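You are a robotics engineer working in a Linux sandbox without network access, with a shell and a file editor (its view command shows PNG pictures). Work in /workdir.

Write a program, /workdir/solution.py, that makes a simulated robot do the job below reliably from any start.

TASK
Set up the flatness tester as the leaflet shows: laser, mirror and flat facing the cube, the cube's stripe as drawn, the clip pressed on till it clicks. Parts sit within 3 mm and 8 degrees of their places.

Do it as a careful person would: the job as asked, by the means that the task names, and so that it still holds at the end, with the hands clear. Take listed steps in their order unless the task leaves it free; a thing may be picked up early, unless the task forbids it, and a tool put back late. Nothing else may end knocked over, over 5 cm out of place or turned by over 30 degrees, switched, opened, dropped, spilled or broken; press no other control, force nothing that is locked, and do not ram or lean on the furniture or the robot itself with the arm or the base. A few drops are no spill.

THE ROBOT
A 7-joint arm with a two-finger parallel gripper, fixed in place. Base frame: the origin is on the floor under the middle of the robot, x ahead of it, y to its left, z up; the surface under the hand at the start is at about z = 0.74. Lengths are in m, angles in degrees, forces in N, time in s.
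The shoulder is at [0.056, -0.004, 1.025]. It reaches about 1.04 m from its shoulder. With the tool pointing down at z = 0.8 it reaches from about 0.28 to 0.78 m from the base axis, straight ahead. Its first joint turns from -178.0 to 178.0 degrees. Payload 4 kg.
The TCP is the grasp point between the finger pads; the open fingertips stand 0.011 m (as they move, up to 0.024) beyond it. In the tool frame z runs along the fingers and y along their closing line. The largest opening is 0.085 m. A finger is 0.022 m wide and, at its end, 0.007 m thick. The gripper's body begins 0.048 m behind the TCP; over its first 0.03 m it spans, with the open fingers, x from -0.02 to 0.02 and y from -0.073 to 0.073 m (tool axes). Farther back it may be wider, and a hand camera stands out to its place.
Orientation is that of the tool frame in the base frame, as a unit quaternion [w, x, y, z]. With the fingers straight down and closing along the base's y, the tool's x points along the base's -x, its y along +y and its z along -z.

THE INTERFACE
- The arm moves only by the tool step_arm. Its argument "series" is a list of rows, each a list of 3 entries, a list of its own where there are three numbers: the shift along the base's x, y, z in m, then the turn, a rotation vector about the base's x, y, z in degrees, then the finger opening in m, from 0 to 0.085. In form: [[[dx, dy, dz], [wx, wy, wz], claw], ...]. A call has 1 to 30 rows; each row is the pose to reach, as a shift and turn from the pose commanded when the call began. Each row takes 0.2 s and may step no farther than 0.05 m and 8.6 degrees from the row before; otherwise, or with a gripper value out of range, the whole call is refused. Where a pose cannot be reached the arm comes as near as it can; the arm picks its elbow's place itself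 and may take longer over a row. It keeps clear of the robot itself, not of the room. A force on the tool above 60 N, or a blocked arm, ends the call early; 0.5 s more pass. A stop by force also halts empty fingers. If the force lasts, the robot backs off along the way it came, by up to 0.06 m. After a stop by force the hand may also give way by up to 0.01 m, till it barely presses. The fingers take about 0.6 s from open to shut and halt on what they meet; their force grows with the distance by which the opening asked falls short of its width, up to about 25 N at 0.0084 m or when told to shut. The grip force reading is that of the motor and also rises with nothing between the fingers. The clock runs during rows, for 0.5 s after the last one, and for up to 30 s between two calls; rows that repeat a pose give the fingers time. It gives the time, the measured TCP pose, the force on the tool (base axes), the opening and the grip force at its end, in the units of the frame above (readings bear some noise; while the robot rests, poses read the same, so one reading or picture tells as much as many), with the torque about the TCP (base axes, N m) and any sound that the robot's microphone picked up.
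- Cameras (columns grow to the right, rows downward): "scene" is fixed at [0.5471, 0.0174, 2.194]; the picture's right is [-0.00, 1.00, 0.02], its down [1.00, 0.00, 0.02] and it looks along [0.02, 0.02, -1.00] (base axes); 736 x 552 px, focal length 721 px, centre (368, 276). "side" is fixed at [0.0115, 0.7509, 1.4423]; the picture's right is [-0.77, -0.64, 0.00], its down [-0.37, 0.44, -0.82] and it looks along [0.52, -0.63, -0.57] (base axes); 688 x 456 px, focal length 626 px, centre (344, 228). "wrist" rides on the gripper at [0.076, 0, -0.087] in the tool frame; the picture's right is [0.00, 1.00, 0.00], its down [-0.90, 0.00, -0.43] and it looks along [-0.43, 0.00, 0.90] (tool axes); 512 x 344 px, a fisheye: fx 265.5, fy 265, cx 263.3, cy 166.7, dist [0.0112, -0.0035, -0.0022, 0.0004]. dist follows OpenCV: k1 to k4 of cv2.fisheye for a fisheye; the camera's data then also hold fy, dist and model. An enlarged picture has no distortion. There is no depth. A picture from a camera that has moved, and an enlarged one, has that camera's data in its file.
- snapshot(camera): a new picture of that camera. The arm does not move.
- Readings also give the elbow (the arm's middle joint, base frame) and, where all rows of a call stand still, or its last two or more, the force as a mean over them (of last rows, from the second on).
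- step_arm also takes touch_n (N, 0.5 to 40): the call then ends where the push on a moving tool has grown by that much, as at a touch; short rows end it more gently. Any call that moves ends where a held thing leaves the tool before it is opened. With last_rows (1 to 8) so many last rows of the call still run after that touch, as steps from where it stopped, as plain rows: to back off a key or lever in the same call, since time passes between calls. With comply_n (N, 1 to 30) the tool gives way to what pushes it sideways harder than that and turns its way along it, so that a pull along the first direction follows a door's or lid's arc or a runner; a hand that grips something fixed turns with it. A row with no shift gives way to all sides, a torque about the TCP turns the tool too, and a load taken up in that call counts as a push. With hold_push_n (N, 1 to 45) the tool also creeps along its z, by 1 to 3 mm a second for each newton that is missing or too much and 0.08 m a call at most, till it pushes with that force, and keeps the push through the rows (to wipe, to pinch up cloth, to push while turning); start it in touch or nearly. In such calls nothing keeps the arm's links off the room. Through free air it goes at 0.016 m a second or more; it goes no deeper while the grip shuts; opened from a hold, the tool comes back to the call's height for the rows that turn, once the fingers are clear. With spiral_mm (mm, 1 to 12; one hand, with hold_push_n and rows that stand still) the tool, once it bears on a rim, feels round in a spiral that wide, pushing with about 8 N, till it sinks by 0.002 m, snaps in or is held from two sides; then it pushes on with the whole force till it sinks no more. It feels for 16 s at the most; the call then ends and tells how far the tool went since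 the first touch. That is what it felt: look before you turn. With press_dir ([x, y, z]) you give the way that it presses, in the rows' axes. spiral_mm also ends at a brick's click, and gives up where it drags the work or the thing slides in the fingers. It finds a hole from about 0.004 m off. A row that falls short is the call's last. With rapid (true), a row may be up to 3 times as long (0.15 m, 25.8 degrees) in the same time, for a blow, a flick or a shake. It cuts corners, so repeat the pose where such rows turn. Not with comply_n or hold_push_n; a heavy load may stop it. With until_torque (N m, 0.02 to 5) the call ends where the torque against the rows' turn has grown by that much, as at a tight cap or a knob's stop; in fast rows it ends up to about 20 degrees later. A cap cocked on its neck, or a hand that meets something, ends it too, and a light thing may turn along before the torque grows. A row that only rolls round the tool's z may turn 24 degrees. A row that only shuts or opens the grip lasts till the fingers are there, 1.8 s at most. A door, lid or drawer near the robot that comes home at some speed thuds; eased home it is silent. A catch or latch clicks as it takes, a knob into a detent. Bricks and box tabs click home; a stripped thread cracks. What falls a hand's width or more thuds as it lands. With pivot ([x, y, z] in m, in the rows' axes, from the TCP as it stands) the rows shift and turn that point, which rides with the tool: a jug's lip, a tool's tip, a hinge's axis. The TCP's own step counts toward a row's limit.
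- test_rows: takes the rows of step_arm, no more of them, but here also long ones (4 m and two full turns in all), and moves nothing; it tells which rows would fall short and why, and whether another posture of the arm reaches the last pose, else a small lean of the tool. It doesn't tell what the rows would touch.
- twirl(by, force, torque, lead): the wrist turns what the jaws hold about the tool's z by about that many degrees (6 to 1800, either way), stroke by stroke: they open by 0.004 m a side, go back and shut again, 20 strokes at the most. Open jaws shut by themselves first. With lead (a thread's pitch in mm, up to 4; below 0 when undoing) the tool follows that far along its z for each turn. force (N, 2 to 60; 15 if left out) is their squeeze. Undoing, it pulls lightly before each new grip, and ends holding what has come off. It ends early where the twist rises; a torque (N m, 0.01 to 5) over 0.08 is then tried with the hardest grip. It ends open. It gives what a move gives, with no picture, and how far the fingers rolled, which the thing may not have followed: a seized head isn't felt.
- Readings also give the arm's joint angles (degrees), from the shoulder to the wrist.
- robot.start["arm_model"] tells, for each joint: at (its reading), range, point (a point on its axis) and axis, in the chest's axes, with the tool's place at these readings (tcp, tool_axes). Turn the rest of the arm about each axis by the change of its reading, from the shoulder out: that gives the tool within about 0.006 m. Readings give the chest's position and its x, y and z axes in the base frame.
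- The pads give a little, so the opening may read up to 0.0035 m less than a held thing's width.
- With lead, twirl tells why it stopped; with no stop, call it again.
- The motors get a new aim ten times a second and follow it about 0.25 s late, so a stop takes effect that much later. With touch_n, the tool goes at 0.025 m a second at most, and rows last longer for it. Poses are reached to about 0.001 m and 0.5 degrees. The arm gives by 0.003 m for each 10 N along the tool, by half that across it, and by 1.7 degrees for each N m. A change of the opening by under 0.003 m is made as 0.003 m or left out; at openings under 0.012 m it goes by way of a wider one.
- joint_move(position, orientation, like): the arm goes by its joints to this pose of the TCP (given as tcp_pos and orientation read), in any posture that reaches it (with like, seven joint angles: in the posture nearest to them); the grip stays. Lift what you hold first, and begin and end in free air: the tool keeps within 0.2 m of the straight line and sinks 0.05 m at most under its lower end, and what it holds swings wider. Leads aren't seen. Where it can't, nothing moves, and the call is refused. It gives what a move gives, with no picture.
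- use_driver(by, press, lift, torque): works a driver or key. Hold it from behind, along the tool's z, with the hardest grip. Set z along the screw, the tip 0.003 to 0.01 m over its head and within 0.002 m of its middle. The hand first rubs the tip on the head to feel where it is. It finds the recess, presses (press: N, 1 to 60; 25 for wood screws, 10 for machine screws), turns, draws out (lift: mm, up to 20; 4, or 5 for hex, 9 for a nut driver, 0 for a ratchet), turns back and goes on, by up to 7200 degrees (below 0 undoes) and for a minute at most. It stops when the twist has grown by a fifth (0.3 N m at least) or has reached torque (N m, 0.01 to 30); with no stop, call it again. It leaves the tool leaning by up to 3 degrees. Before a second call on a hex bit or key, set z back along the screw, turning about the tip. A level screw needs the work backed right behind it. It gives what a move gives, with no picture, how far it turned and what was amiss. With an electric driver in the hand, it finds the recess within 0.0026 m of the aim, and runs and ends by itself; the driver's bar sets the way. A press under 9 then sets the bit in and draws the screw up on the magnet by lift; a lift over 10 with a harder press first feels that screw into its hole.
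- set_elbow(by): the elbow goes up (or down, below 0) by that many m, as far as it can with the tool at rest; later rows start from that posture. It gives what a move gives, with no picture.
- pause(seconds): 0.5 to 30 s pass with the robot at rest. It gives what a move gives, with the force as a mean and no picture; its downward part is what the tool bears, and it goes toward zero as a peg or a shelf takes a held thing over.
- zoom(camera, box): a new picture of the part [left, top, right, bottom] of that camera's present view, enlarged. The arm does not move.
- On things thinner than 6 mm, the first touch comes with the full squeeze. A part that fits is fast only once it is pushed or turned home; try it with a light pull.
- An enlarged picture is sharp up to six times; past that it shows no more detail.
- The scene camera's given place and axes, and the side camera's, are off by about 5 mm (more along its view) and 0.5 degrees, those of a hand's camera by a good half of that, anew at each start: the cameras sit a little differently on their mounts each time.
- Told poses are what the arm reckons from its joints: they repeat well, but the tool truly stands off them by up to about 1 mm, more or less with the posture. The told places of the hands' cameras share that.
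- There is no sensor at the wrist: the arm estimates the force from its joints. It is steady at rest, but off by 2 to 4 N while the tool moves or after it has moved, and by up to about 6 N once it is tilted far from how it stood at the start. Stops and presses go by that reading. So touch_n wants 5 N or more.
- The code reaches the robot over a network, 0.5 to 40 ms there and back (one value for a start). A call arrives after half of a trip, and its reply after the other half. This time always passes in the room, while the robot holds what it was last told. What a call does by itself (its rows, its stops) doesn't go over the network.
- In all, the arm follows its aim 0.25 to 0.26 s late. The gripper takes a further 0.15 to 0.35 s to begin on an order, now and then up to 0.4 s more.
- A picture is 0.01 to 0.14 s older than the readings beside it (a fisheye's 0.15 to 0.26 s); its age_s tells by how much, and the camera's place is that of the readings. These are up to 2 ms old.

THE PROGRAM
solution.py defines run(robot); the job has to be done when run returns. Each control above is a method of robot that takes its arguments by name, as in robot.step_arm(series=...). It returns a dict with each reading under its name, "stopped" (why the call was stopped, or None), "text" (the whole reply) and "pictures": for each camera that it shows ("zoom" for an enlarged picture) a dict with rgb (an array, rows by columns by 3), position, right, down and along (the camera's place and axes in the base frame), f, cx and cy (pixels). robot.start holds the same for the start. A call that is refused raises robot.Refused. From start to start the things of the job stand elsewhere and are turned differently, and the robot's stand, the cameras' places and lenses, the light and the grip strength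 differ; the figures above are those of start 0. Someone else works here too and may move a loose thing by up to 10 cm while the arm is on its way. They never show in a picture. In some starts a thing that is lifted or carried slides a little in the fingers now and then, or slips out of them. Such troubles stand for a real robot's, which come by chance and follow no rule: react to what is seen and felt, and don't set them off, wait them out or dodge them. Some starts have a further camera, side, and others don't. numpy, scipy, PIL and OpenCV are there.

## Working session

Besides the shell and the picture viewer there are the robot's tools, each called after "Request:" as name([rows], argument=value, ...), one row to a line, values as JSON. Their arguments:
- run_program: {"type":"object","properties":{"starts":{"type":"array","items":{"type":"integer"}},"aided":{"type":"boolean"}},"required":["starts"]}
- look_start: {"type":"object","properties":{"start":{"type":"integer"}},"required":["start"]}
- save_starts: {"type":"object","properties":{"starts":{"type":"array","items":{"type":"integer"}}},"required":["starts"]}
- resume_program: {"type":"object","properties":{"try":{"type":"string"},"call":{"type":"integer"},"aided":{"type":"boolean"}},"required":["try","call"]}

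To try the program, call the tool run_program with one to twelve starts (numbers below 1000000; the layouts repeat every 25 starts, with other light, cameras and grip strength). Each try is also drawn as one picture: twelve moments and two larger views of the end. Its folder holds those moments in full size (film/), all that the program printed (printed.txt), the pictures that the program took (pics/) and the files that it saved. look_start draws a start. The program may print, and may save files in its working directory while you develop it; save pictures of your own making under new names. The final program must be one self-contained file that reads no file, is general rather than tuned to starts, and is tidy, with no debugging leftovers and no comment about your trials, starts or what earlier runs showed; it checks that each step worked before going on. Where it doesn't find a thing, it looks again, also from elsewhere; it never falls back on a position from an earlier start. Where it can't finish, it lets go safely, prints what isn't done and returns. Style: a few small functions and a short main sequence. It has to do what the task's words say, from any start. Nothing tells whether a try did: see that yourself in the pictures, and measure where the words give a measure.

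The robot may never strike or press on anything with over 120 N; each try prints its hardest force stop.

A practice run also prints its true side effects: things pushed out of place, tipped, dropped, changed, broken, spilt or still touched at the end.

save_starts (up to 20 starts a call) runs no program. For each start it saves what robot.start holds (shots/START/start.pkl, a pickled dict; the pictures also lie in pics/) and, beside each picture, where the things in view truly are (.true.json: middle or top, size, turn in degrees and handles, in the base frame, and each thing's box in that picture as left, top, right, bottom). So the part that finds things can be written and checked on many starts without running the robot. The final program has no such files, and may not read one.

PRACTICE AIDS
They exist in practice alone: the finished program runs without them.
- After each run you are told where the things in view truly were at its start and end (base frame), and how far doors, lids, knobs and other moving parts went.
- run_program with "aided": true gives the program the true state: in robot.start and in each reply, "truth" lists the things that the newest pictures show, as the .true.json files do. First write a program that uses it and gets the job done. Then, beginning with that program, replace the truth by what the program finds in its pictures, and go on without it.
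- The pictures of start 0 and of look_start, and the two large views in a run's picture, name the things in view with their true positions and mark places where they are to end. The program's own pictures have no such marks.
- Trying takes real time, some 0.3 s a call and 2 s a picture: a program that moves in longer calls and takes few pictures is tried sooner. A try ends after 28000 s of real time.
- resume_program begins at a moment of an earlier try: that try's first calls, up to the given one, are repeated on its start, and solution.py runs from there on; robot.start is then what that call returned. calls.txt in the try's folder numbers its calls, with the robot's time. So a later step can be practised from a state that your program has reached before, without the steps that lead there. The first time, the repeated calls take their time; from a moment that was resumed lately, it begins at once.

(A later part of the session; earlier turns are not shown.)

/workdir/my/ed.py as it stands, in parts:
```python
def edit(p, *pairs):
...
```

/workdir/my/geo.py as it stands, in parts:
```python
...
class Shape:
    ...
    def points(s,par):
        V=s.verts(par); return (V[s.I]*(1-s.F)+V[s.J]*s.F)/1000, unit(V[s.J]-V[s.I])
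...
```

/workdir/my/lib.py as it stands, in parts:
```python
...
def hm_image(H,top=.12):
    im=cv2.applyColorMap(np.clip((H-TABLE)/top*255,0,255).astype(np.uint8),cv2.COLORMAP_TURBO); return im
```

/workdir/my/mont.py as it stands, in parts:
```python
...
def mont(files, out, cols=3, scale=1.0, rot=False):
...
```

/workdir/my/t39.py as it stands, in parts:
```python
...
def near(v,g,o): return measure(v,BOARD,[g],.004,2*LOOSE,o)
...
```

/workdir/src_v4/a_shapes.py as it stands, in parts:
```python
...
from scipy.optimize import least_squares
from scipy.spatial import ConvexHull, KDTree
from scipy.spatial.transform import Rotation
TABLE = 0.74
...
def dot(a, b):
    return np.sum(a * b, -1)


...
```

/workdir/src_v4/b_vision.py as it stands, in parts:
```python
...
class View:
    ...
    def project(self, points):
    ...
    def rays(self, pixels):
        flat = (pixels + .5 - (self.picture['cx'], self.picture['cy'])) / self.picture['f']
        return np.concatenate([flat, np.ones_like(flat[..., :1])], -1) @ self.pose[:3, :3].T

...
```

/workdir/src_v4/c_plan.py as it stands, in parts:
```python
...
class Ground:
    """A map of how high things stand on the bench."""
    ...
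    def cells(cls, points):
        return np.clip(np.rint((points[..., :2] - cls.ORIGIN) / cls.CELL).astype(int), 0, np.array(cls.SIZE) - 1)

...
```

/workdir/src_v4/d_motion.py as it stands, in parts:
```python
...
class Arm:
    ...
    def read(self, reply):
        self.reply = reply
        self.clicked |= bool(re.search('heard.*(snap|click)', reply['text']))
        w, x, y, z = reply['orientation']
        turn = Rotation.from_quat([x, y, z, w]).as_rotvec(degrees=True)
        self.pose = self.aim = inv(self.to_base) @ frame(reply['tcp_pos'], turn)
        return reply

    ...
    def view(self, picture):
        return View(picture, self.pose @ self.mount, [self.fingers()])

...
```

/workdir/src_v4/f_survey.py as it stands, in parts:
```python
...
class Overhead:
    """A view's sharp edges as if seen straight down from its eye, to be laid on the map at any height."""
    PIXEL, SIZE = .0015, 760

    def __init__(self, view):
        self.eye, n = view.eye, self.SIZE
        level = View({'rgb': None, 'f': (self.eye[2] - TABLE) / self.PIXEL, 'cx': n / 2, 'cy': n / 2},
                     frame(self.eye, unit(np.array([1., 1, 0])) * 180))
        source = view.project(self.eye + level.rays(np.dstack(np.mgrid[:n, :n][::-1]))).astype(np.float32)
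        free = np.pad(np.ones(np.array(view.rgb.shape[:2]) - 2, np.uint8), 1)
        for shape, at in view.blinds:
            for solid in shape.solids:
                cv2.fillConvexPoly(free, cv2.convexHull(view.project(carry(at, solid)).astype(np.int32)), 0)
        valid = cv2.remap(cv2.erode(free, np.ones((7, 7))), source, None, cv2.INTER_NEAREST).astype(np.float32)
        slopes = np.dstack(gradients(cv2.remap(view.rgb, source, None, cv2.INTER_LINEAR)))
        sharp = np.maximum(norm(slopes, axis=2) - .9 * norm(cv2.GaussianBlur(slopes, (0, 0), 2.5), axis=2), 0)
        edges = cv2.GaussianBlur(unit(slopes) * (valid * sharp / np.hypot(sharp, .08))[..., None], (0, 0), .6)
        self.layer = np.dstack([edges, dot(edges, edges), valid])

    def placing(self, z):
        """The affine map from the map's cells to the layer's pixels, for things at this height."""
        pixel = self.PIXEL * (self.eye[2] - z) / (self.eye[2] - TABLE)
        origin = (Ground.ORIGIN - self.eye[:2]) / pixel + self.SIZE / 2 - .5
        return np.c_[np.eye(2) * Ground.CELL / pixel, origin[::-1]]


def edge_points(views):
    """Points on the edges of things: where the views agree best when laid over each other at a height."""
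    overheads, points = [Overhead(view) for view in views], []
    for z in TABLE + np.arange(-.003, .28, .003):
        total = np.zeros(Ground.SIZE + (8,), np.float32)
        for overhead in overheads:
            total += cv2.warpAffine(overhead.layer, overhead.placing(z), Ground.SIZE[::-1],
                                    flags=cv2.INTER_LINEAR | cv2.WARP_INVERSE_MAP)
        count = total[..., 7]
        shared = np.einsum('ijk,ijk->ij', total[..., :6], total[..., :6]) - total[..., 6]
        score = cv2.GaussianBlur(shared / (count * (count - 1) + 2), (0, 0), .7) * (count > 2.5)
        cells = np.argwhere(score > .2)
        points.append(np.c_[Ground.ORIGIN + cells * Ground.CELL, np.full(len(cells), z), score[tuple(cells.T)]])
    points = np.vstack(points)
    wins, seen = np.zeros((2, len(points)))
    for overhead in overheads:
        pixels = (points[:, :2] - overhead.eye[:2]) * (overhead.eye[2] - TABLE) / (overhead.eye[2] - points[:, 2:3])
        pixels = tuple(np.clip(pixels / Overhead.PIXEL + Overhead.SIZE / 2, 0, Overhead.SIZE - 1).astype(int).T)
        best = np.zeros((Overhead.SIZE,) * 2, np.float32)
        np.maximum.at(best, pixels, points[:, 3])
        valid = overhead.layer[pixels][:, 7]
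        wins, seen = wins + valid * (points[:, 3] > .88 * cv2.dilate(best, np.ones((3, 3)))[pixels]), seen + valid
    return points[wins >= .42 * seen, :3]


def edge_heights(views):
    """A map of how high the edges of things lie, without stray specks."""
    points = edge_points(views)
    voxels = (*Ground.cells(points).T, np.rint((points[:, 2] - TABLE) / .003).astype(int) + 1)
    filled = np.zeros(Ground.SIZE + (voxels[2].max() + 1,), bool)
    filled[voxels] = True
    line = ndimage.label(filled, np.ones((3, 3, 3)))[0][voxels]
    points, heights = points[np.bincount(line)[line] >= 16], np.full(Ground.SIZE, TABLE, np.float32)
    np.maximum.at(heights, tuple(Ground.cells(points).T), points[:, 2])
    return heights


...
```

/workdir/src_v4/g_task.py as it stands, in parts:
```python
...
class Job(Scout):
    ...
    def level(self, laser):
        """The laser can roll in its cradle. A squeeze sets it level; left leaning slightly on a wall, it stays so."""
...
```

```bash
cd /workdir; d=runs/034_start78; ls $d | head -30; cat $d/printed.txt | tail; tail -5 $d/calls.txt; tail -8 $d/log.txt | cut -c1-200; (dmesg 2>/dev/null | tail -5); grep -n 'IDENTIFY\|FIND ' runs/034_start77/log.txt | head -3; grep -B3 -m1 '^\[....\] FIND ' runs/034_start77/log.txt | cut -c1-150
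```

```text
calls.txt
f001_sight_board_BOARD.jpg
f002_sight_board_BOARD.jpg
f003_sight_board_BOARD.jpg
f004_sight_board_BOARD.jpg
f005_sight_board_BOARD.jpg
f006_sight_board_BOARD.jpg
film
film.png
log.txt
pics
printed.txt
solution.py
49 84.0 s zoom
50 88.3 s step_arm
51 88.3 s zoom
52 90.6 s step_arm
53 90.6 s zoom
[ 120]    mv16 [615.3 -21.5 935. ] [-180   20    0] e [0.2 0.4 0.6] 0.4 F [0.1, 0.0, 0.7] w85.1 J [ 5 27 -5 97  2 36  2] t80  
[ 123]  fit#3 sight_board BOARD score 0.97/663 [688.1 -18.6 742.5] [-99.3   0.2  -0.3] moved [-6.7  3.3 -0. ] [  0.4  -0.4 179.9]
[ 126]    mv9 [655.5 -18.7 867.3] [-180   10    0] e [-0.   0.   0.7] 0.3 F [-0.9, 0.2, 0.4] w85.1 J [ 7 41 -3 81  3 48  0] t84  
[ 128]  fit#4 sight_board BOARD score 0.93/582 [688.9 -18.1 743.1] [-99.1   0.1  -0.1] moved [0.8 0.6 0.6] [  -0.1    0.2 -179.9]
[ 131]    mv17 [689.7 -51.4 867.4] [-90  10   0] e [ 0.8 -0.6  0.2] 0.3 F [-1.4, 0.5, 0.8] w85.1 J [ -9  57 -28  54  14  73  90] t88  
[ 134]  fit#5 sight_board BOARD score 0.95/564 [684.7 -24.8 742.8] [-99.3  -0.1  -0.1] moved [-4.3 -6.7 -0.3] [  0.1   0.1 179.9]
[ 137]    mv6 [ 668.4 -117.1  972.6] [-100   20    0] e [-0.  -0.4  0.4] 0.2 F [-0.9, 0.8, 0.7] w85.1 J [-20  53 -32  46   5  86  90] t90  
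[ 140]  fit#6 sight_board BOARD score 0.91/618 [683.9 -24.5 742.5] [-99.1  -0.3  -0.2] moved [-0.7  0.4 -0.3] [  -0.4   -0.4 -179.8]
41:[ 230] FIND slotted block
42:[ 310] IDENTIFY slotted block
50:[ 338] FIND flat
[ 126]  fit#5 sight_board BOARD score 0.96/546 [734.6  63.9 739.3] [-87.9  -0.    0.2] moved [-0.3  0.3 -1. ] [ -0.4   0.  179.9]
[ 129]    mv8 [712.  -64.6 949.5] [-100   30    0] e [ 0.1 -0.1  0.4] 0.2 F [-1.2, 0.3, -3.1] w85.3 J [-31  60 -32  40  -3  85  91] t76  
[ 132]  fit#6 sight_board BOARD score 0.98/681 [734.3  64.  738.7] [-87.9  -0.2  -0.3] moved [-0.2  0.1 -0.5] [  0.4   0.3 179.9]
[ 230] FIND slotted block
```

```bash
cd /workdir; cat > /tmp/e.py <<'E'
exec(open('my/ed.py').read())
edit('src/f_survey.py',
('''    """A view's sharp edges as if seen straight down from its eye, to be laid on the map at any height."""
    PIXEL, SIZE = .0015, 760
''','''    """A view's sharp edges as if seen straight down from its eye, to be laid on the map at any height. To save
    memory its layer is in bytes: six slopes (plus one, where valid), their squared length, and where it is valid."""
    PIXEL, SIZE, ONE = .0015, 760, 127
'''),
("""        source = view.project(self.eye + level.rays(np.dstack(np.mgrid[:n, :n][::-1]))).astype(np.float32)
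""","""        coarse = view.project(self.eye + level.rays(np.dstack(np.mgrid[:n:4, :n:4][::-1]) + 1.5))
        source = cv2.resize(coarse.astype(np.float32), (n, n))
"""),
("""        self.layer = np.dstack([edges, dot(edges, edges), valid])
""","""        self.layer = cv2.convertScaleAbs(np.dstack([edges + valid[..., None], dot(edges, edges), valid]), None, self.ONE)
"""),
("""        count = total[..., 7]
""","""        total /= Overhead.ONE
        count = total[..., 7]
        total[..., :6] -= count[..., None]
"""),
("valid = overhead.layer[pixels][:, 7]","valid = overhead.layer[pixels][:, 7] > 0"),
(("    voxels = (*Ground.cells(points).T","    points, heights = points[np.bincount"),"""    near = KDTree(points / (Ground.CELL, Ground.CELL, .003))
    line = connected_components(near.sparse_distance_matrix(near, 1.8, output_type='coo_matrix'))[1]
"""))
edit('src/a_shapes.py',("from scipy.spatial import ConvexHull","from scipy.sparse.csgraph import connected_components\nfrom scipy.spatial import ConvexHull"))
E
python3 /tmp/e.py; cat >> my/t49.py <<'E'
mont([hm_image(np.maximum(x,TABLE),.15)[::-1,::-1] for x in (s['edges'],E)],'/workdir/my/m1.png',2,.9)
E
python3 my/t49.py; awk 'length>120{print FILENAME": "FNR}' src/*.py
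```

```text
import now 109 peak 117 MB
views now 117 peak 117 MB
uint8 (760, 760, 8) [0.39, 0.39, 0.39, 0.44, 0.41, 0.46]
one now 168 peak 209 MB
edges 12 s now 160 peak 280 MB
cells 19816 19926 differ 651
src/f_survey.py: 27
```

View /workdir/my/m1.png

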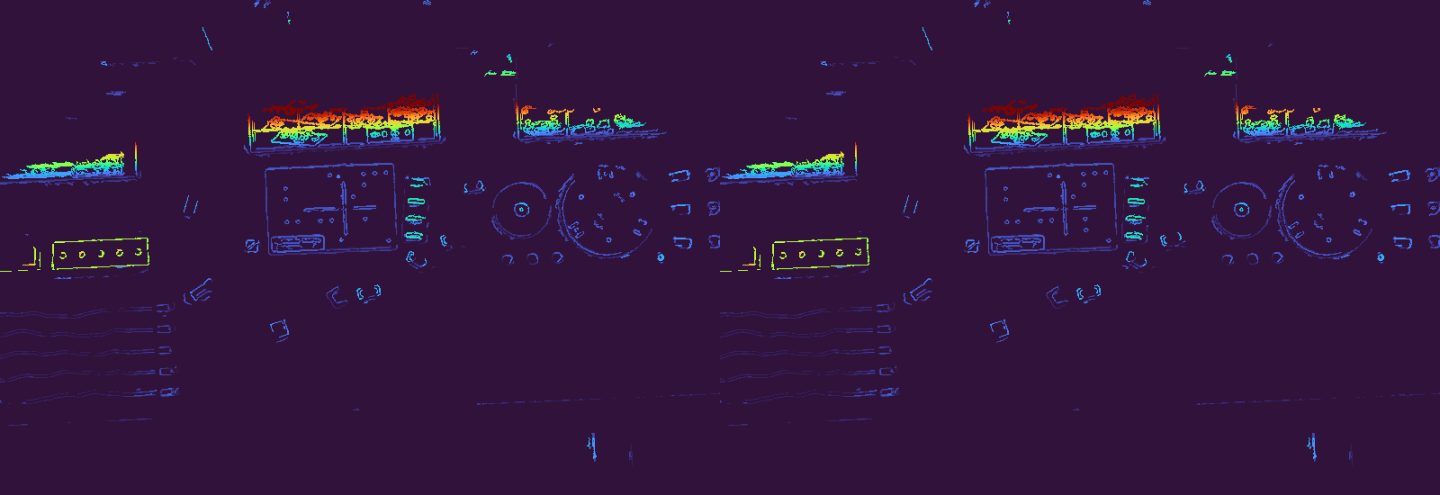

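```bash
cd /workdir; ls; ls src my; wc -l src/*.py; cat my/build.sh; awk 'length>120 {print FILENAME": "FNR": "$0}' src/*.py
```

```text
__pycache__
my
pics
runs
shots
solution.py
src
src_v1
src_v2
src_v3
src_v4
start0
my:
D0.pkl
aid.py
base.py
build.sh
cal1.py
chk.py
dbg.py
e1.py
e2.py
e3.py
ed.py
exp1.py
geo.py
last.py
lg.sh
lib.py
m1.png
m2.png
m3.png
m_block.png
m_clip.png
m_cradle.png
m_cube.png
m_holder.png
m_laser.png
m_seat.png
mkstate.py
mont.py
mv.sh
ortho.py
parts.py
r1.py
r2.py
r3.py
sol_026.py
state.py
t1.py
t10.py
t11.py
t12.py
t13.py
t14.py
t15.py
t16.py
t17.py
t18.py
t19.py
t2.py
t20.py
t21.py
t22.py
t23.py
t3.py
t30.py
t31.py
t32.py
t33.py
t34.py
t35.py
t36.py
t37.py
t38.py
t39.py
t4.py
t40.py
t41.py
t42.py
t43.py
t44.py
t45.py
t46.py
t47.py
t48.py
t49.py
t5.py
t6.py
t7.py
t8.py
t9.py
v1.py
v2.py
v3.py

src:
a_shapes.py
b_vision.py
c_plan.py
d_motion.py
e_bench.py
f_survey.py
g_task.py
  274 src/a_shapes.py
  200 src/b_vision.py
  239 src/c_plan.py
  126 src/d_motion.py
  116 src/e_bench.py
  155 src/f_survey.py
  524 src/g_task.py
 1634 total
#!/bin/bash
cd /workdir; cat src/*.py "$@" > solution.py; python3 -m py_compile solution.py && wc -l solution.py
src/f_survey.py: 27:         self.layer = cv2.convertScaleAbs(np.dstack([edges + valid[..., None], dot(edges, edges), valid]), None, self.ONE)
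```

```bash
cd /workdir; ls runs | tail -30; sed -n 1,80p src/f_survey.py
```

```text
026_start23
026_start24
028_start147
028_start39
028_start47
029_start147
029_start39
029_start47
029_start72
030_start72
031_start72
032_start72
033_start64
033_start67
033_start69
033_start72
033_start73
033_start97
034_start75
034_start76
034_start77
034_start78
034_start79
034_start81
034_start83
034_start84
034_start85
034_start87
034_start88
034_start90


# ---------------------------------------------------------------- the survey

SEARCH_ORDER = (BLOCK, FACED_PLATE, CLEAR_PLATE, SEAT, LASER, CRADLE, CUBE, CLIP, HOLDER)    # hardest to mistake first


class Overhead:
    """A view's sharp edges as if seen straight down from its eye, to be laid on the map at any height. To save
    memory its layer is in bytes: six slopes (plus one, where valid), their squared length, and where it is valid."""
    PIXEL, SIZE, ONE = .0015, 760, 127

    def __init__(self, view):
        self.eye, n = view.eye, self.SIZE
        level = View({'rgb': None, 'f': (self.eye[2] - TABLE) / self.PIXEL, 'cx': n / 2, 'cy': n / 2},
                     frame(self.eye, unit(np.array([1., 1, 0])) * 180))
        coarse = view.project(self.eye + level.rays(np.dstack(np.mgrid[:n:4, :n:4][::-1]) + 1.5))
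        source = cv2.resize(coarse.astype(np.float32), (n, n))
        free = np.pad(np.ones(np.array(view.rgb.shape[:2]) - 2, np.uint8), 1)
        for shape, at in view.blinds:
            for solid in shape.solids:
                cv2.fillConvexPoly(free, cv2.convexHull(view.project(carry(at, solid)).astype(np.int32)), 0)
        valid = cv2.remap(cv2.erode(free, np.ones((7, 7))), source, None, cv2.INTER_NEAREST).astype(np.float32)
        slopes = np.dstack(gradients(cv2.remap(view.rgb, source, None, cv2.INTER_LINEAR)))
        sharp = np.maximum(norm(slopes, axis=2) - .9 * norm(cv2.GaussianBlur(slopes, (0, 0), 2.5), axis=2), 0)
        edges = cv2.GaussianBlur(unit(slopes) * (valid * sharp / np.hypot(sharp, .08))[..., None], (0, 0), .6)
        self.layer = cv2.convertScaleAbs(np.dstack([edges + valid[..., None], dot(edges, edges), valid]), None, self.ONE)

    def placing(self, z):
        """The affine map from the map's cells to the layer's pixels, for things at this height."""
        pixel = self.PIXEL * (self.eye[2] - z) / (self.eye[2] - TABLE)
        origin = (Ground.ORIGIN - self.eye[:2]) / pixel + self.SIZE / 2 - .5
        return np.c_[np.eye(2) * Ground.CELL / pixel, origin[::-1]]


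def edge_points(views):
    """Points on the edges of things: where the views agree best when laid over each other at a height."""
    overheads, points = [Overhead(view) for view in views], []
    for z in TABLE + np.arange(-.003, .28, .003):
        total = np.zeros(Ground.SIZE + (8,), np.float32)
        for overhead in overheads:
            total += cv2.warpAffine(overhead.layer, overhead.placing(z), Ground.SIZE[::-1],
                                    flags=cv2.INTER_LINEAR | cv2.WARP_INVERSE_MAP)
        total /= Overhead.ONE
        count = total[..., 7]
        total[..., :6] -= count[..., None]
        shared = np.einsum('ijk,ijk->ij', total[..., :6], total[..., :6]) - total[..., 6]
        score = cv2.GaussianBlur(shared / (count * (count - 1) + 2), (0, 0), .7) * (count > 2.5)
        cells = np.argwhere(score > .2)
        points.append(np.c_[Ground.ORIGIN + cells * Ground.CELL, np.full(len(cells), z), score[tuple(cells.T)]])
    points = np.vstack(points)
    wins, seen = np.zeros((2, len(points)))
    for overhead in overheads:
        pixels = (points[:, :2] - overhead.eye[:2]) * (overhead.eye[2] - TABLE) / (overhead.eye[2] - points[:, 2:3])
        pixels = tuple(np.clip(pixels / Overhead.PIXEL + Overhead.SIZE / 2, 0, Overhead.SIZE - 1).astype(int).T)
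        best = np.zeros((Overhead.SIZE,) * 2, np.float32)
        np.maximum.at(best, pixels, points[:, 3])
        valid = overhead.layer[pixels][:, 7] > 0
        wins, seen = wins + valid * (points[:, 3] > .88 * cv2.dilate(best, np.ones((3, 3)))[pixels]), seen + valid
    return points[wins >= .42 * seen, :3]


def edge_heights(views):
    """A map of how high the edges of things lie, without stray specks."""
    points = edge_points(views)
    near = KDTree(points / (Ground.CELL, Ground.CELL, .003))
    line = connected_components(near.sparse_distance_matrix(near, 1.8, output_type='coo_matrix'))[1]
    points, heights = points[np.bincount(line)[line] >= 16], np.full(Ground.SIZE, TABLE, np.float32)
    np.maximum.at(heights, tuple(Ground.cells(points).T), points[:, 2])
    return heights


def best_views(views, point, radius):
    """The views that show the surroundings of a point, the sharpest and fullest first."""
    around, rated = point + ring((0, 0, 0), radius, n=12), []
    for view in views:
        shown = view.shows(view.project(around))
        for shape, at in view.blinds:
            shown &= ~shape.hides(carry(inv(at), around), carry(inv(at), view.eye))
        rated += [(norm(point - view.eye) / shown.mean() ** 2, view)] if shown.mean() > .5 else []
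```

```bash
cd /workdir; python3 - <<'E'
p='src/f_survey.py'
s=open(p).read()
old="        self.layer = cv2.convertScaleAbs(np.dstack([edges + valid[..., None], dot(edges, edges), valid]), None, self.ONE)\n"
new="        layer = np.dstack([edges + valid[..., None], dot(edges, edges), valid])\n        self.layer = cv2.convertScaleAbs(layer, None, self.ONE)\n"
assert old in s
open(p,'w').write(s.replace(old,new))
E
my/build.sh; awk 'length>120' solution.py; cat src/a_shapes.py src/b_vision.py
```

```text
1635 solution.py
"""Sets up the flatness tester in the leaflet's order.

Parts are found and measured by fitting their edges to the hand camera's pictures. A grasp is chosen
that suits both where a part lies and where it goes; failing that, the part is first put down elsewhere.
Poses are 4 x 4 matrices in metres, in the work frame: the base frame, turned about the arm's first joint
to face the work. The parts' drawings are in millimetres.
"""
import itertools
import re
from contextlib import suppress

import cv2
import numpy as np
from numpy.linalg import inv, norm
from scipy import ndimage
from scipy.optimize import least_squares
from scipy.sparse.csgraph import connected_components
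from scipy.spatial import ConvexHull, KDTree
from scipy.spatial.transform import Rotation

TABLE = 0.74
X, Y, UP = np.eye(3)


class Trouble(Exception):
    """A step went wrong; the text says how."""


# ---------------------------------------------------------------- poses

def frame(shift=(0, 0, 0), turn=(0, 0, 0)):
    pose = np.eye(4)
    pose[:3, :3] = Rotation.from_rotvec(turn, degrees=True).as_matrix()
    pose[:3, 3] = shift
    return pose


def spin(yaw, x=0., y=0., z=0.):
    return frame((x, y, z), (0, 0, yaw))


def raised(pose, by):
    return frame(UP * by) @ pose


def nudged(pose, shift=(0, 0, 0), turn=(0, 0, 0), about=(0, 0, 0)):
    """The pose shifted, and turned round one of its own points, all in the work frame's axes."""
    point = carry(pose, np.asarray(about, float))
    return frame(point + shift, turn) @ frame(-point) @ pose


def carry(pose, points):
    return points @ np.swapaxes(pose[..., :3, :3], -1, -2) + (pose[:3, 3] if pose.ndim == 2 else pose[:, None, :3, 3])


def gap(start, end):
    """Shift and turn from one pose to another, in the axes that they are given in."""
    turn = Rotation.from_matrix(end[:3, :3] @ start[:3, :3].T).as_rotvec(degrees=True)
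    return end[:3, 3] - start[:3, 3], turn


def lean(pose):
    return np.degrees(np.arccos(np.minimum(abs(pose[..., 2, 2]), 1)))


def levelled(pose, about):
    """An upright pose without its slight tilt."""
    return nudged(pose, turn=np.degrees(np.cross(pose[:3, 2], UP)), about=about)


def unit(v):
    return v / np.maximum(norm(v, axis=-1, keepdims=True), 1e-12)


def dot(a, b):
    return np.sum(a * b, -1)


def wrap(angle):
    return (angle + 180) % 360 - 180


# ---------------------------------------------------------------- shapes

def box(x, y, z):
    return np.array(list(itertools.product(x, y, z)), float)


def prism(axis, span, outline):
    return np.array([np.roll([s, a, b], axis) for a, b in outline for s in span], float)


def ring(centre, radius, axis=2, n=20):
    a = np.arange(n) * 2 * np.pi / n
    return np.roll(np.c_[radius * np.cos(a), radius * np.sin(a), 0 * a], axis - 2, axis=1) + centre


def rod(x0, x1, z, radius):
    return np.vstack([ring((x, 0, z), radius, 0) for x in (x0, x1)])


def oblong(x0, x1, y0, y1, z):
    return np.array([[x0, y0, z], [x1, y0, z], [x1, y1, z], [x0, y1, z]], float)


def mirrored(solid, *axes):
    solids = [solid]
    for axis in axes:
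        solids += [s * np.where(np.arange(3) == axis, -1, 1) for s in solids]
    return solids


def wall(axis, span, inner, outer, foot, top):
    """A wall that runs along x or y, with a lead-in on its inner top edge."""
    outline = [(inner, foot), (outer, foot), (outer, top), (inner + 1, top), (inner, top - 1.5)]
    return prism(axis, span, [p[::-1] for p in outline] if axis else outline)


def holes(z):
    return [(ring((x, 0, level), 3.55), normal) for x in (-11, 11) for level, normal in ((z, UP), (0, -UP))]


class Shape:
    """Convex solids and flat marks, with sample points along every edge that a picture can show."""

    def __init__(self, solids, marks=(), step=1.):
        self.solids = [s / 1000 for s in solids]
        self.corners = np.vstack(self.solids)
        self.low, self.high = self.corners.min(0), self.corners.max(0)
        self.middle, self.radius = (self.low + self.high) / 2, norm(self.high - self.low) / 2
        hulls = [ConvexHull(s) for s in self.solids]
        self.planes = [np.unique(h.equations.round(7), axis=0) for h in hulls]
        edges = [(*h.points[np.delete(h.simplices[f], k)], h.equations[f, :3], h.equations[g, :3])
                 for h in hulls for (f, k), g in np.ndenumerate(h.neighbors)
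                 if g > f and h.equations[f, :3] @ h.equations[g, :3] < .9995]
        edges += [(loop[k - 1] / 1000, loop[k] / 1000, np.array(normal), np.array(normal))
                  for loop, normal in marks for k in range(len(loop) == 2, len(loop))]
        samples = [(a + (b - a) * (k + .5) / n, unit(b - a), n1, n2) for a, b, n1, n2 in edges
                   for n in [max(1, round(norm(b - a) * 1000 / step))] for k in range(n)]
        points, along, n1, n2 = np.array(samples).transpose(1, 0, 2)
        around = np.array([self.contains(points + 1.2e-4 * (np.cos(a) * n1 + np.sin(a) * np.cross(along, n1)))
                           for a in np.radians(np.arange(15, 360, 30))])
        flush = (around.sum(0) == 6) & ((around != np.roll(around, 1, 0)).sum(0) == 2) & (dot(n1, n2) < .85)
        keep = ~flush & ~around.all(0)
        self.points, self.along, self.n1, self.n2 = points[keep], along[keep], n1[keep], n2[keep]
        self.is_mark = dot(self.n1, self.n2) > .9995
        self.is_round = (dot(self.n1, self.n2) > .85) & ~self.is_mark
        grid = box(*np.linspace(self.low, self.high, 17)[1::2].T)
        self.inside = grid[self.contains(grid)]

    def contains(self, points):
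        return np.any([(points @ p[:, :3].T + p[:, 3]).max(1) < 0 for p in self.planes], 0)

    def hides(self, points, eye):
        hidden = np.zeros(len(points), bool)
        for p in self.planes:
            a, b = p[:, :3] @ points.T + p[:, 3:] + 5e-5, (p[:, :3] @ eye + p[:, 3] + 5e-5)[:, None]
            t = a / (a - b + 1e-12)
            hidden |= np.where(a > 0, np.where(b < 0, t, 2), 0).max(0) < np.where((a <= 0) & (b > 0), t, 1).min(0)
        return hidden

    def visible(self, pose, eye, others=()):
        """Indices of the edge points in sight of the eye, given other (shape, pose) pairs."""
        own_eye = carry(inv(pose), eye)
        front1, front2 = dot(own_eye - self.points, self.n1) > 0, dot(own_eye - self.points, self.n2) > 0
        seen = np.flatnonzero(np.where(self.is_round, front1 != front2, front1 | front2))
        seen = seen[~self.hides(self.points[seen], own_eye)]
        middle = carry(pose, self.middle)
        for shape, at in others:
            if norm(np.cross(carry(at, shape.middle) - eye, unit(middle - eye))) < shape.radius + self.radius:
                seen = seen[~shape.hides(carry(inv(at) @ pose, self.points[seen]), carry(inv(at), eye))]
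        return seen

    def resting(self, up, yaw, place=(0, 0, 0)):
        """The pose in which it lies on a place with this axis of its own upward."""
        pose = spin(yaw) @ frame(turn=Rotation.align_vectors([UP], [up])[0].as_rotvec(degrees=True))
        return nudged(pose, place - np.r_[carry(pose, self.middle)[:2], carry(pose, self.corners)[:, 2].min()])

    def twins(self):
        """Its turns that fill the same box but differ in looks, beginning with no turn."""
        size, found = self.high - self.low, []
        for turn in sorted(Rotation.create_group('O').as_rotvec(degrees=True), key=lambda t: norm(t * (2, 2, 1))):
            twin = frame(self.middle, turn) @ frame(-self.middle)
            if np.allclose(abs(twin[:3, :3]) @ size, size):
                points = KDTree(carry(twin, self.points))
                found += [twin] * all(points.query(carry(other, self.points))[0].max() > .0012 for other in found)
        return np.array(found)


# The board's places as the leaflet shows them from above, the laser at -x: x and y in mm, turn in degrees.
PLACES = {'cradle': (-98, 0, 0), 'seat': (30, 0, 0), 'flat': (30, 70, 0), 'mirror': (108, 0, -90),
          'screen': (30, -70, 0), 'lens': (-33, 0, 90)}
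PINS = [carry(spin(turn, x, y), np.array([side, 0, 0])) for x, y, turn in PLACES.values() for side in (-11, 11)]
DECK = box((-139.6, 139.6), (-94.7, 94.7), (0, 16))
PRINT = [(oblong(*sides, 16), UP) for sides in ((-134.1, -19.85, -89.25, -58), (-60, 97, -.75, .75),
                                                (29.25, 30.75, -59.1, 59.1))]
GRID = [(ring(hole, radius, n=8), UP) for hole in box(range(-125, 126, 25), range(-75, 76, 25), [16])
        for radius in (1.95, 2.38) if hole[0] > -20 or hole[1] > -60]
BOARD = Shape([DECK], PRINT + [(ring(pin + UP * 23.8, 1.65, n=10), UP) for pin in PINS], step=3)
BOARD_CLOSE = Shape([DECK], PRINT + GRID, step=1.5)
BLOCK = Shape([box((-25, 25), (-72, 72), (0, 17.7))], step=2)
HOLDER = Shape([box((-24.05, 24.05), (-11, 11), (0, 10))] + mirrored(wall(1, (-11, 11), 18.45, 24.05, 10, 33.85), 0)
               + mirrored(wall(0, (14.55, 18.45), 4.4, 11, 10, 33.85), 0, 1), holes(10))
SEAT = Shape([box((-18, 18), (-18, 18), (0, 19.5))] + mirrored(wall(1, (-18, 18), 12.9, 18, 19.5, 25.5), 0)
             + mirrored(wall(0, (-12.9, 12.9), 12.9, 18, 19.5, 25.5), 1), holes(19.5))
CRADLE = Shape([box((-19, 19), (-16, 16), (0, 21.4))] + mirrored(wall(0, (-19, 19), 10.35, 16, 21.4, 31.5), 1)
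               + mirrored(wall(1, (16, 19), 9.45, 14, 11.5, 31.5), 0, 1), holes(21.4))
STRIPE = (carry(spin(45), oblong(-15.6, 15.6, -1.25, 1.25, 25)), UP)
CAP = [(carry(spin(turn), box([12.45], (-12.4, 12.4), [22.85])), carry(spin(turn), X)) for turn in (0, 90, 180, 270)]
CUBE = Shape([box((-12.4, 12.4), (-12.4, 12.4), (0.2, 25))], [STRIPE, *CAP])
LASER = Shape(mirrored(prism(1, (-12, 12), [(0, 32), (24, 32), (24, 20.7), (22, 19.5), (2, 19.5), (0, 20.7)]), 0)
              + [rod(-19.5, 19.5, 12, 10), rod(32, 39, 12, 4)])
CLIP = Shape([box((-9, 9), (-19.55, 19.55), (22.9, 27.9))] + mirrored(box((-9, 9), (10.8, 19.55), (12.3, 22.9)), 1)
             + mirrored(prism(0, (-9, 9), [(19.55, 0), (19.55, 12.3), (16.45, 12.3), (16.45, 2), (17.55, 0)]), 1))
SLOTS = box([0], (-.057, -.019, .019, .057), [.005])
SLAB = box((-18, 18), (-4, 4), (0, 46))
FACED_PLATE = Shape([SLAB], [(ring((0, -4.1, 22), 12.5, 1, 48), (0, -1, 0))])
CLEAR_PLATE = Shape([SLAB], [(ring((0, 4.1 * side, 22), 12.5, 1, 48), (0, side, 0)) for side in (-1, 1)])


class Part:
    """A thing on the bench. It goes on `host` at `place`, sinking `depth` into it. `turns` are the turns
    about its z that leave it alike, `grip_cost` rates gripping it along its x, y and z, and `sides` are
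    those of its axes that can point up when it lies loose, the usual one first."""

    def __init__(self, name, shape, host=None, place=None, depth=0., turns=(0, 180), grip_cost=(0, 0, 0),
                 sides=(UP, X, Y, -UP), colour=None):
        self.name, self.shape, self.host, self.place, self.depth = name, shape, host, place, depth
        self.turns, self.grip_cost, self.sides, self.colour = turns, grip_cost, sides, colour
        self.pose, self.fitted, self.unsure = None, False, False        # unsure: which way round it is
        self.last_seen, self.up = None, sides[0]                        # what is known while it is lost

    def goals(self):
        return [self.host.pose @ self.place @ spin(turn) for turn in self.turns]

    def centre(self):
        return carry(self.pose, self.shape.middle)

    def lose(self):
        self.last_seen, self.up = self.centre(), self.pose[2, :3]
        self.pose, self.fitted = None, False

    def check_place(self, tilt=7):
        """Notes whether it sits in its place; if so, its pose is taken the way round that the leaflet has it."""
        self.fitted, goal, middle = False, self.goals()[0], self.shape.middle
        weights = (.2, 1, 1) if self.shape is LASER else 1              # the laser's roll is set right at the end
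        for pose in (self.pose @ spin(turn) for turn in self.turns):
            turned = gap(pose, goal)[1] @ goal[:3, :3] * weights
            if norm(carry(pose, middle) - carry(goal, middle)) < .005 and norm(turned) < tilt:
                self.pose, self.fitted = pose, True
                break
        return self.fitted


def leaflet_steps(board):
    """The parts in the order of the leaflet's steps 2 to 8."""
    def pinned(name, shape, place):
        x, y, turn = PLACES[place]
        return Part(name, shape, board, spin(turn, x / 1000, y / 1000, .016), .008, grip_cost=(0, .6, 0))

    def plate(name, colour, faced):
        return Part(name, FACED_PLATE if faced else CLEAR_PLATE, holders[name], frame(UP * .01), .024,
                    (0,) if faced else (0, 180), (0, 2, 0), (UP, Y, -Y, X), colour)

    cradle, seat = pinned('cradle', CRADLE, 'cradle'), pinned('seat', SEAT, 'seat')
    holders = {name: pinned(name + ' holder', HOLDER, name) for name in ('flat', 'mirror', 'screen', 'lens')}
    return [cradle, seat,
            Part('cube', CUBE, seat, frame(UP * .0195), .006),
            Part('laser', LASER, cradle, frame(UP * .0194), .012, (0,), (1.5, 0, 0), (UP, X), 'gold'),
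            Part('clip', CLIP, cradle, frame(UP * .0192), .0123, (0, 180), (2, 0, 2), (X, UP, Y, -UP), 'red'),
            *holders.values(),
            plate('flat', 'gold', faced=True), plate('mirror', 'green', faced=True),
            plate('screen', 'white', faced=False), plate('lens', 'blue', faced=False)]


# ---------------------------------------------------------------- pictures

# How far a fit may shift (m) and turn (degrees) a pose; the last two are in the tool's axes.
LYING = np.array([.02, .02, .0007, .2, .2, 20])
LOOSE = np.array([.005, .005, .005, 6, 6, 6])
SLIDING = np.array([.005, .0005, .005, .1, .1, .1])
SWIVELLING = np.array([.005, .0005, .005, .1, 4, .1])
SURE, LIKELY = .55, .36                              # the agreement asked of a new find, and of a thing that stayed put
CLEARLY = 25                                         # the lead in evidence that settles a choice between poses
COLOURS = {'gold': (.45, .37, .18), 'green': (.21, .48, .31), 'blue': (.17, .31, .52), 'red': (.5, .26, .24),
           'white': (.32, .345, .335)}


def camera_pose(picture):
    axes = np.array([picture['right'], picture['down'], picture['along']]).T
    return frame(picture['position'], Rotation.from_matrix(axes).as_rotvec(degrees=True))


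class View:
    """A picture with the pose of its camera and the (shape, pose) pairs that are always in its way."""

    def __init__(self, picture, pose, blinds=()):
        self.picture, self.pose, self.eye, self.rgb = picture, pose, pose[:3, 3], picture['rgb']
        self.blinds, self.slopes = blinds, None

    def project(self, points):
        lens, seen = self.picture, (points - self.eye) @ self.pose[:3, :3]
        if 'dist' in lens:
            angle = np.arctan2(norm(seen[..., :2], axis=-1, keepdims=True), seen[..., 2:])
            bend = 1 + sum(k * angle ** (2 * i + 2) for i, k in enumerate(lens['dist']))
            flat = unit(seen[..., :2]) * angle * bend
        else:
            flat = seen[..., :2] / np.maximum(seen[..., 2:], 1e-3)
        return flat * (lens['f'], lens.get('fy', lens['f'])) + (lens['cx'] - .5, lens['cy'] - .5)

    def rays(self, pixels):
        flat = (pixels + .5 - (self.picture['cx'], self.picture['cy'])) / self.picture['f']
        return np.concatenate([flat, np.ones_like(flat[..., :1])], -1) @ self.pose[:3, :3].T

    def shows(self, pixels, border=3):
        return np.all((pixels > border) & (pixels < np.array(self.rgb.shape[1::-1]) - border), -1)

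    def pixel_size(self, point):
        return norm(point - self.eye) / self.picture['f']

    def patch(self, centre, half, pixel):
        """An undistorted view aimed at a point, `half` metres to each side, `pixel` metres a pixel."""
        n, pose = 2 * int(half / pixel), self.pose.copy()
        pose[:3, 2] = unit(centre - self.eye)
        pose[:3, 0] = unit(np.cross(pose[:3, 1], pose[:3, 2]))
        pose[:3, 1] = np.cross(pose[:3, 2], pose[:3, 0])
        view = View({'rgb': None, 'f': norm(centre - self.eye) / pixel, 'cx': n / 2, 'cy': n / 2}, pose, self.blinds)
        source = self.project(self.eye + view.rays(np.dstack(np.mgrid[:n, :n][::-1]))).astype(np.float32)
        smooth = cv2.GaussianBlur(self.rgb, (0, 0), max(.4 * pixel / self.pixel_size(centre), .3))
        view.rgb = cv2.remap(smooth, source, None, cv2.INTER_CUBIC, borderMode=cv2.BORDER_REPLICATE)
        return view

    def gradients(self):
        if self.slopes is None:
            self.slopes = gradients(self.rgb)
        return self.slopes

    def outline(self, shape, pose, others=()):
        """The edge points in the picture: their indices, pixels and normals."""
        seen = shape.visible(pose, self.eye, [*others, *self.blinds])
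        pixels = self.project(carry(pose, shape.points[seen]))
        along = self.project(carry(pose, shape.points[seen] + 1e-4 * shape.along[seen])) - pixels
        ok = self.shows(pixels) & (norm(along, axis=1) > .25e-4 / self.pixel_size(pose[:3, 3]))
        return seen[ok], pixels[ok], unit(along[ok])[:, ::-1] * (1, -1)


def gradients(rgb):
    smooth = cv2.GaussianBlur(rgb.astype(np.float32), (0, 0), .8)
    level = 64 * np.sqrt(cv2.blur(smooth.mean(2), (21, 21)) + 6)[..., None]
    return cv2.Scharr(smooth, -1, 1, 0) / level, cv2.Scharr(smooth, -1, 0, 1) / level


def edge_field(gx, gy, faint=.08):
    """Two channels that tell the edges' direction but neither their sign nor, much, their strength."""
    xx, yy, xy = dot(gx, gx), dot(gy, gy), dot(gx, gy)
    return np.dstack([xx - yy, 2 * xy]) / (xx + yy + faint ** 2)[..., None]


def edge_offsets(view, pixels, normals, reach):
    """How far along each normal the picture's nearest clear edge lies, in pixels; nan where there is none."""
    steps, along = np.arange(-reach, reach + .1, .5), normals[:, ::-1] * (1, -1)
    if not len(pixels):
        return np.zeros(0)
    lines = [(pixels[:, None] + steps[:, None] * normals[:, None] + k * along[:, None]).astype(np.float32)
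             for k in (-1.5, 0, 1.5)]
    gx, gy = (sum(cv2.remap(g, line, None, cv2.INTER_LINEAR) for line in lines) / 3 for g in view.gradients())
    across, askew = (norm(gx * d[:, :1, None] + gy * d[:, 1:, None], axis=2) for d in (normals, along))
    before, here, after = across[:, :-2], across[:, 1:-1], across[:, 2:]
    peak = (here > before) & (here >= after) & (here > 2.5 * askew[:, 1:-1]) & (here > .07)
    merit = peak * np.sqrt(np.minimum(here, .4)) / (1 + (2 * steps[1:-1] / reach) ** 2)
    best = np.arange(len(pixels)), merit.argmax(1)
    fine = .25 * (before - after)[best] / np.minimum((before - 2 * here + after)[best], -1e-9)
    return np.where(merit[best] > 0, steps[1:-1][best[1]] + fine, np.nan)


def borne_out(view, shape, pose, others):
    """For each spot of the picture where the shape should show an edge, whether it does."""
    seen, pixels, normals = view.outline(shape, pose, others)
    pixel, to_eye = view.pixel_size(pose[:3, 3]), carry(inv(pose), view.eye) - shape.points[seen]
    bevel = (dot(to_eye, shape.n1[seen]) > 0) & (dot(to_eye, shape.n2[seen]) > 0) & ~shape.is_mark[seen]
    allowed = np.maximum(.8, (.00018 + .00015 * bevel) / pixel)
    close = abs(edge_offsets(view, pixels, normals, max(3, .0006 / pixel))) < allowed
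    spots = np.unique(np.rint(pixels / max(1.5, .0008 / pixel)) @ (1, 1j), return_inverse=True)[1]
    return np.bincount(spots, close) > 0


def agreement(view, shape, pose, others=()):
    close = borne_out(view, shape, pose, others)
    return close.sum() / (len(close) + 5)


def evidence(view, shape, pose, others=()):
    """Unlike the agreement, this grows with the length of the edges in sight, so it can rank rival poses."""
    close = borne_out(view, shape, pose, others)
    return close.sum() - .5 * (~close).sum()


def believed(score, pose, expected, point):
    return score > (LIKELY if norm(carry(pose, point) - carry(expected, point)) < .0025 else SURE)


def colour(view, shape, pose, others):
    """The name of the colour of a shape's +x end."""
    seen = shape.visible(pose, view.eye, [*others, *view.blinds])
    seen = seen[(shape.points[seen, 0] > shape.high[0] - .018) & ~shape.is_mark[seen]]
    pixels = view.project(carry(pose, shape.points[seen] - .002 * (shape.n1[seen] + shape.n2[seen])))
    columns, rows = np.rint(pixels[view.shows(pixels)]).astype(int).T
    rgb = np.median(view.rgb[rows, columns], 0) + 1. if len(rows) else np.ones(3)
    return min(COLOURS, key=lambda name: norm(rgb / rgb.sum() - COLOURS[name]))


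def fit(view, shape, start, slack, others, reach):
    """Moves a pose till the shape's edges lie on the picture's."""
    def moved(x):
        return nudged(start, x[:3] * slack[:3], x[3:] * slack[3:], shape.middle)

    x, pixel = np.zeros(6), view.pixel_size(carry(start, shape.middle))
    for span in np.geomspace(max(reach / pixel, 3), 2.5, 6):
        seen, pixels, normals = view.outline(shape, moved(x), others)
        offsets = edge_offsets(view, pixels, normals, span)
        found = np.isfinite(offsets)
        if found.sum() < 15:
            return start
        points, normals, offsets = shape.points[seen[found]], normals[found], offsets[found]
        slope = np.array([dot(view.project(carry(moved(x + d), points)) - pixels[found], normals)
                          for d in np.eye(6) * 1e-4]).T / 1e-4
        step = np.zeros(6)
        for _ in range(5):
            weight = 200 / len(points) / (span / 3) ** 2 / (1 + ((offsets - slope @ step) / (span / 5)) ** 2)
            step = np.linalg.solve(slope.T * weight @ slope + np.eye(6), slope.T * weight @ offsets - x)
        x += step
    return moved(x)


def search(view, shape, guesses, span, others=(), normal=UP, focus=None):
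    """Slides each guessed pose over the plane with this normal, up to `span` (or, given two, across and down
    the picture); gives the best matches. `focus` is the centre and radius of a piece of the shape to go by."""
    centre, radius = focus or (np.mean([carry(pose, shape.middle) for pose in guesses], 0), shape.radius)
    pixel = max(radius / (120 if focus else 42), .7 * view.pixel_size(centre))
    patch = view.patch(centre, 1.15 * radius + np.max(span) + 4 * pixel, pixel)
    field = cv2.GaussianBlur(edge_field(*patch.gradients()), (0, 0), .6)
    margin, matches = (np.ones(2) * span / pixel).astype(int), []
    for pose in guesses:
        _, pixels, normals = patch.outline(shape, pose, others)
        inner = patch.shows(pixels, margin + 1)
        cell, (nx, ny) = np.rint(pixels[inner]).astype(int) - margin, normals[inner].T
        stencil = np.zeros((*(len(field) - 2 * margin[::-1]), 2), np.float32)
        stencil[cell[:, 1], cell[:, 0]] = np.c_[nx * nx - ny * ny, 2 * nx * ny]
        scores = cv2.matchTemplate(field, stencil, cv2.TM_CCORR) / (dot(stencil, stencil).sum() + 20)
        _, score, _, where = cv2.minMaxLoc(scores)
        ray = patch.rays(patch.project(centre) + where - margin)
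        hit = patch.eye + ray * dot(centre - patch.eye, normal) / dot(ray, normal)
        matches.append((score, nudged(pose, hit - centre)))
    return sorted(matches, key=lambda match: -match[0])


def measure(view, shape, guesses, span, slack, others=(), **how):
    """The best fit from the guesses' best matches."""
    starts = [start for _, start in search(view, shape, guesses, span, others, **how)[:3]]
    reaches = (.0006, .0012) if 'focus' in how else (shape.radius / 40, shape.radius / 16)
    fits = [fit(view, shape, start, slack, others, reach) for start in starts for reach in reaches]
    return max(fits, key=lambda pose: evidence(view, shape, pose, others))


def measure_leaning(view, shape, pose, span, others):
    """The best fit when the shape may be tilted any way from this pose."""
    dice, sight = np.random.default_rng(0), unit(carry(pose, shape.middle) - view.eye)
    for spread in (16, 9, 4):
        throws = dice.normal(0, spread, (10 * spread, 4))
        guesses = [nudged(pose, sight * throw[3] / 2500, throw[:3], shape.middle) for throw in throws]
        rivals = pose, measure(view, shape, [pose, *guesses], span, LOOSE, others)
        pose = max(rivals, key=lambda rival: evidence(view, shape, rival, others))
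    return pose
```

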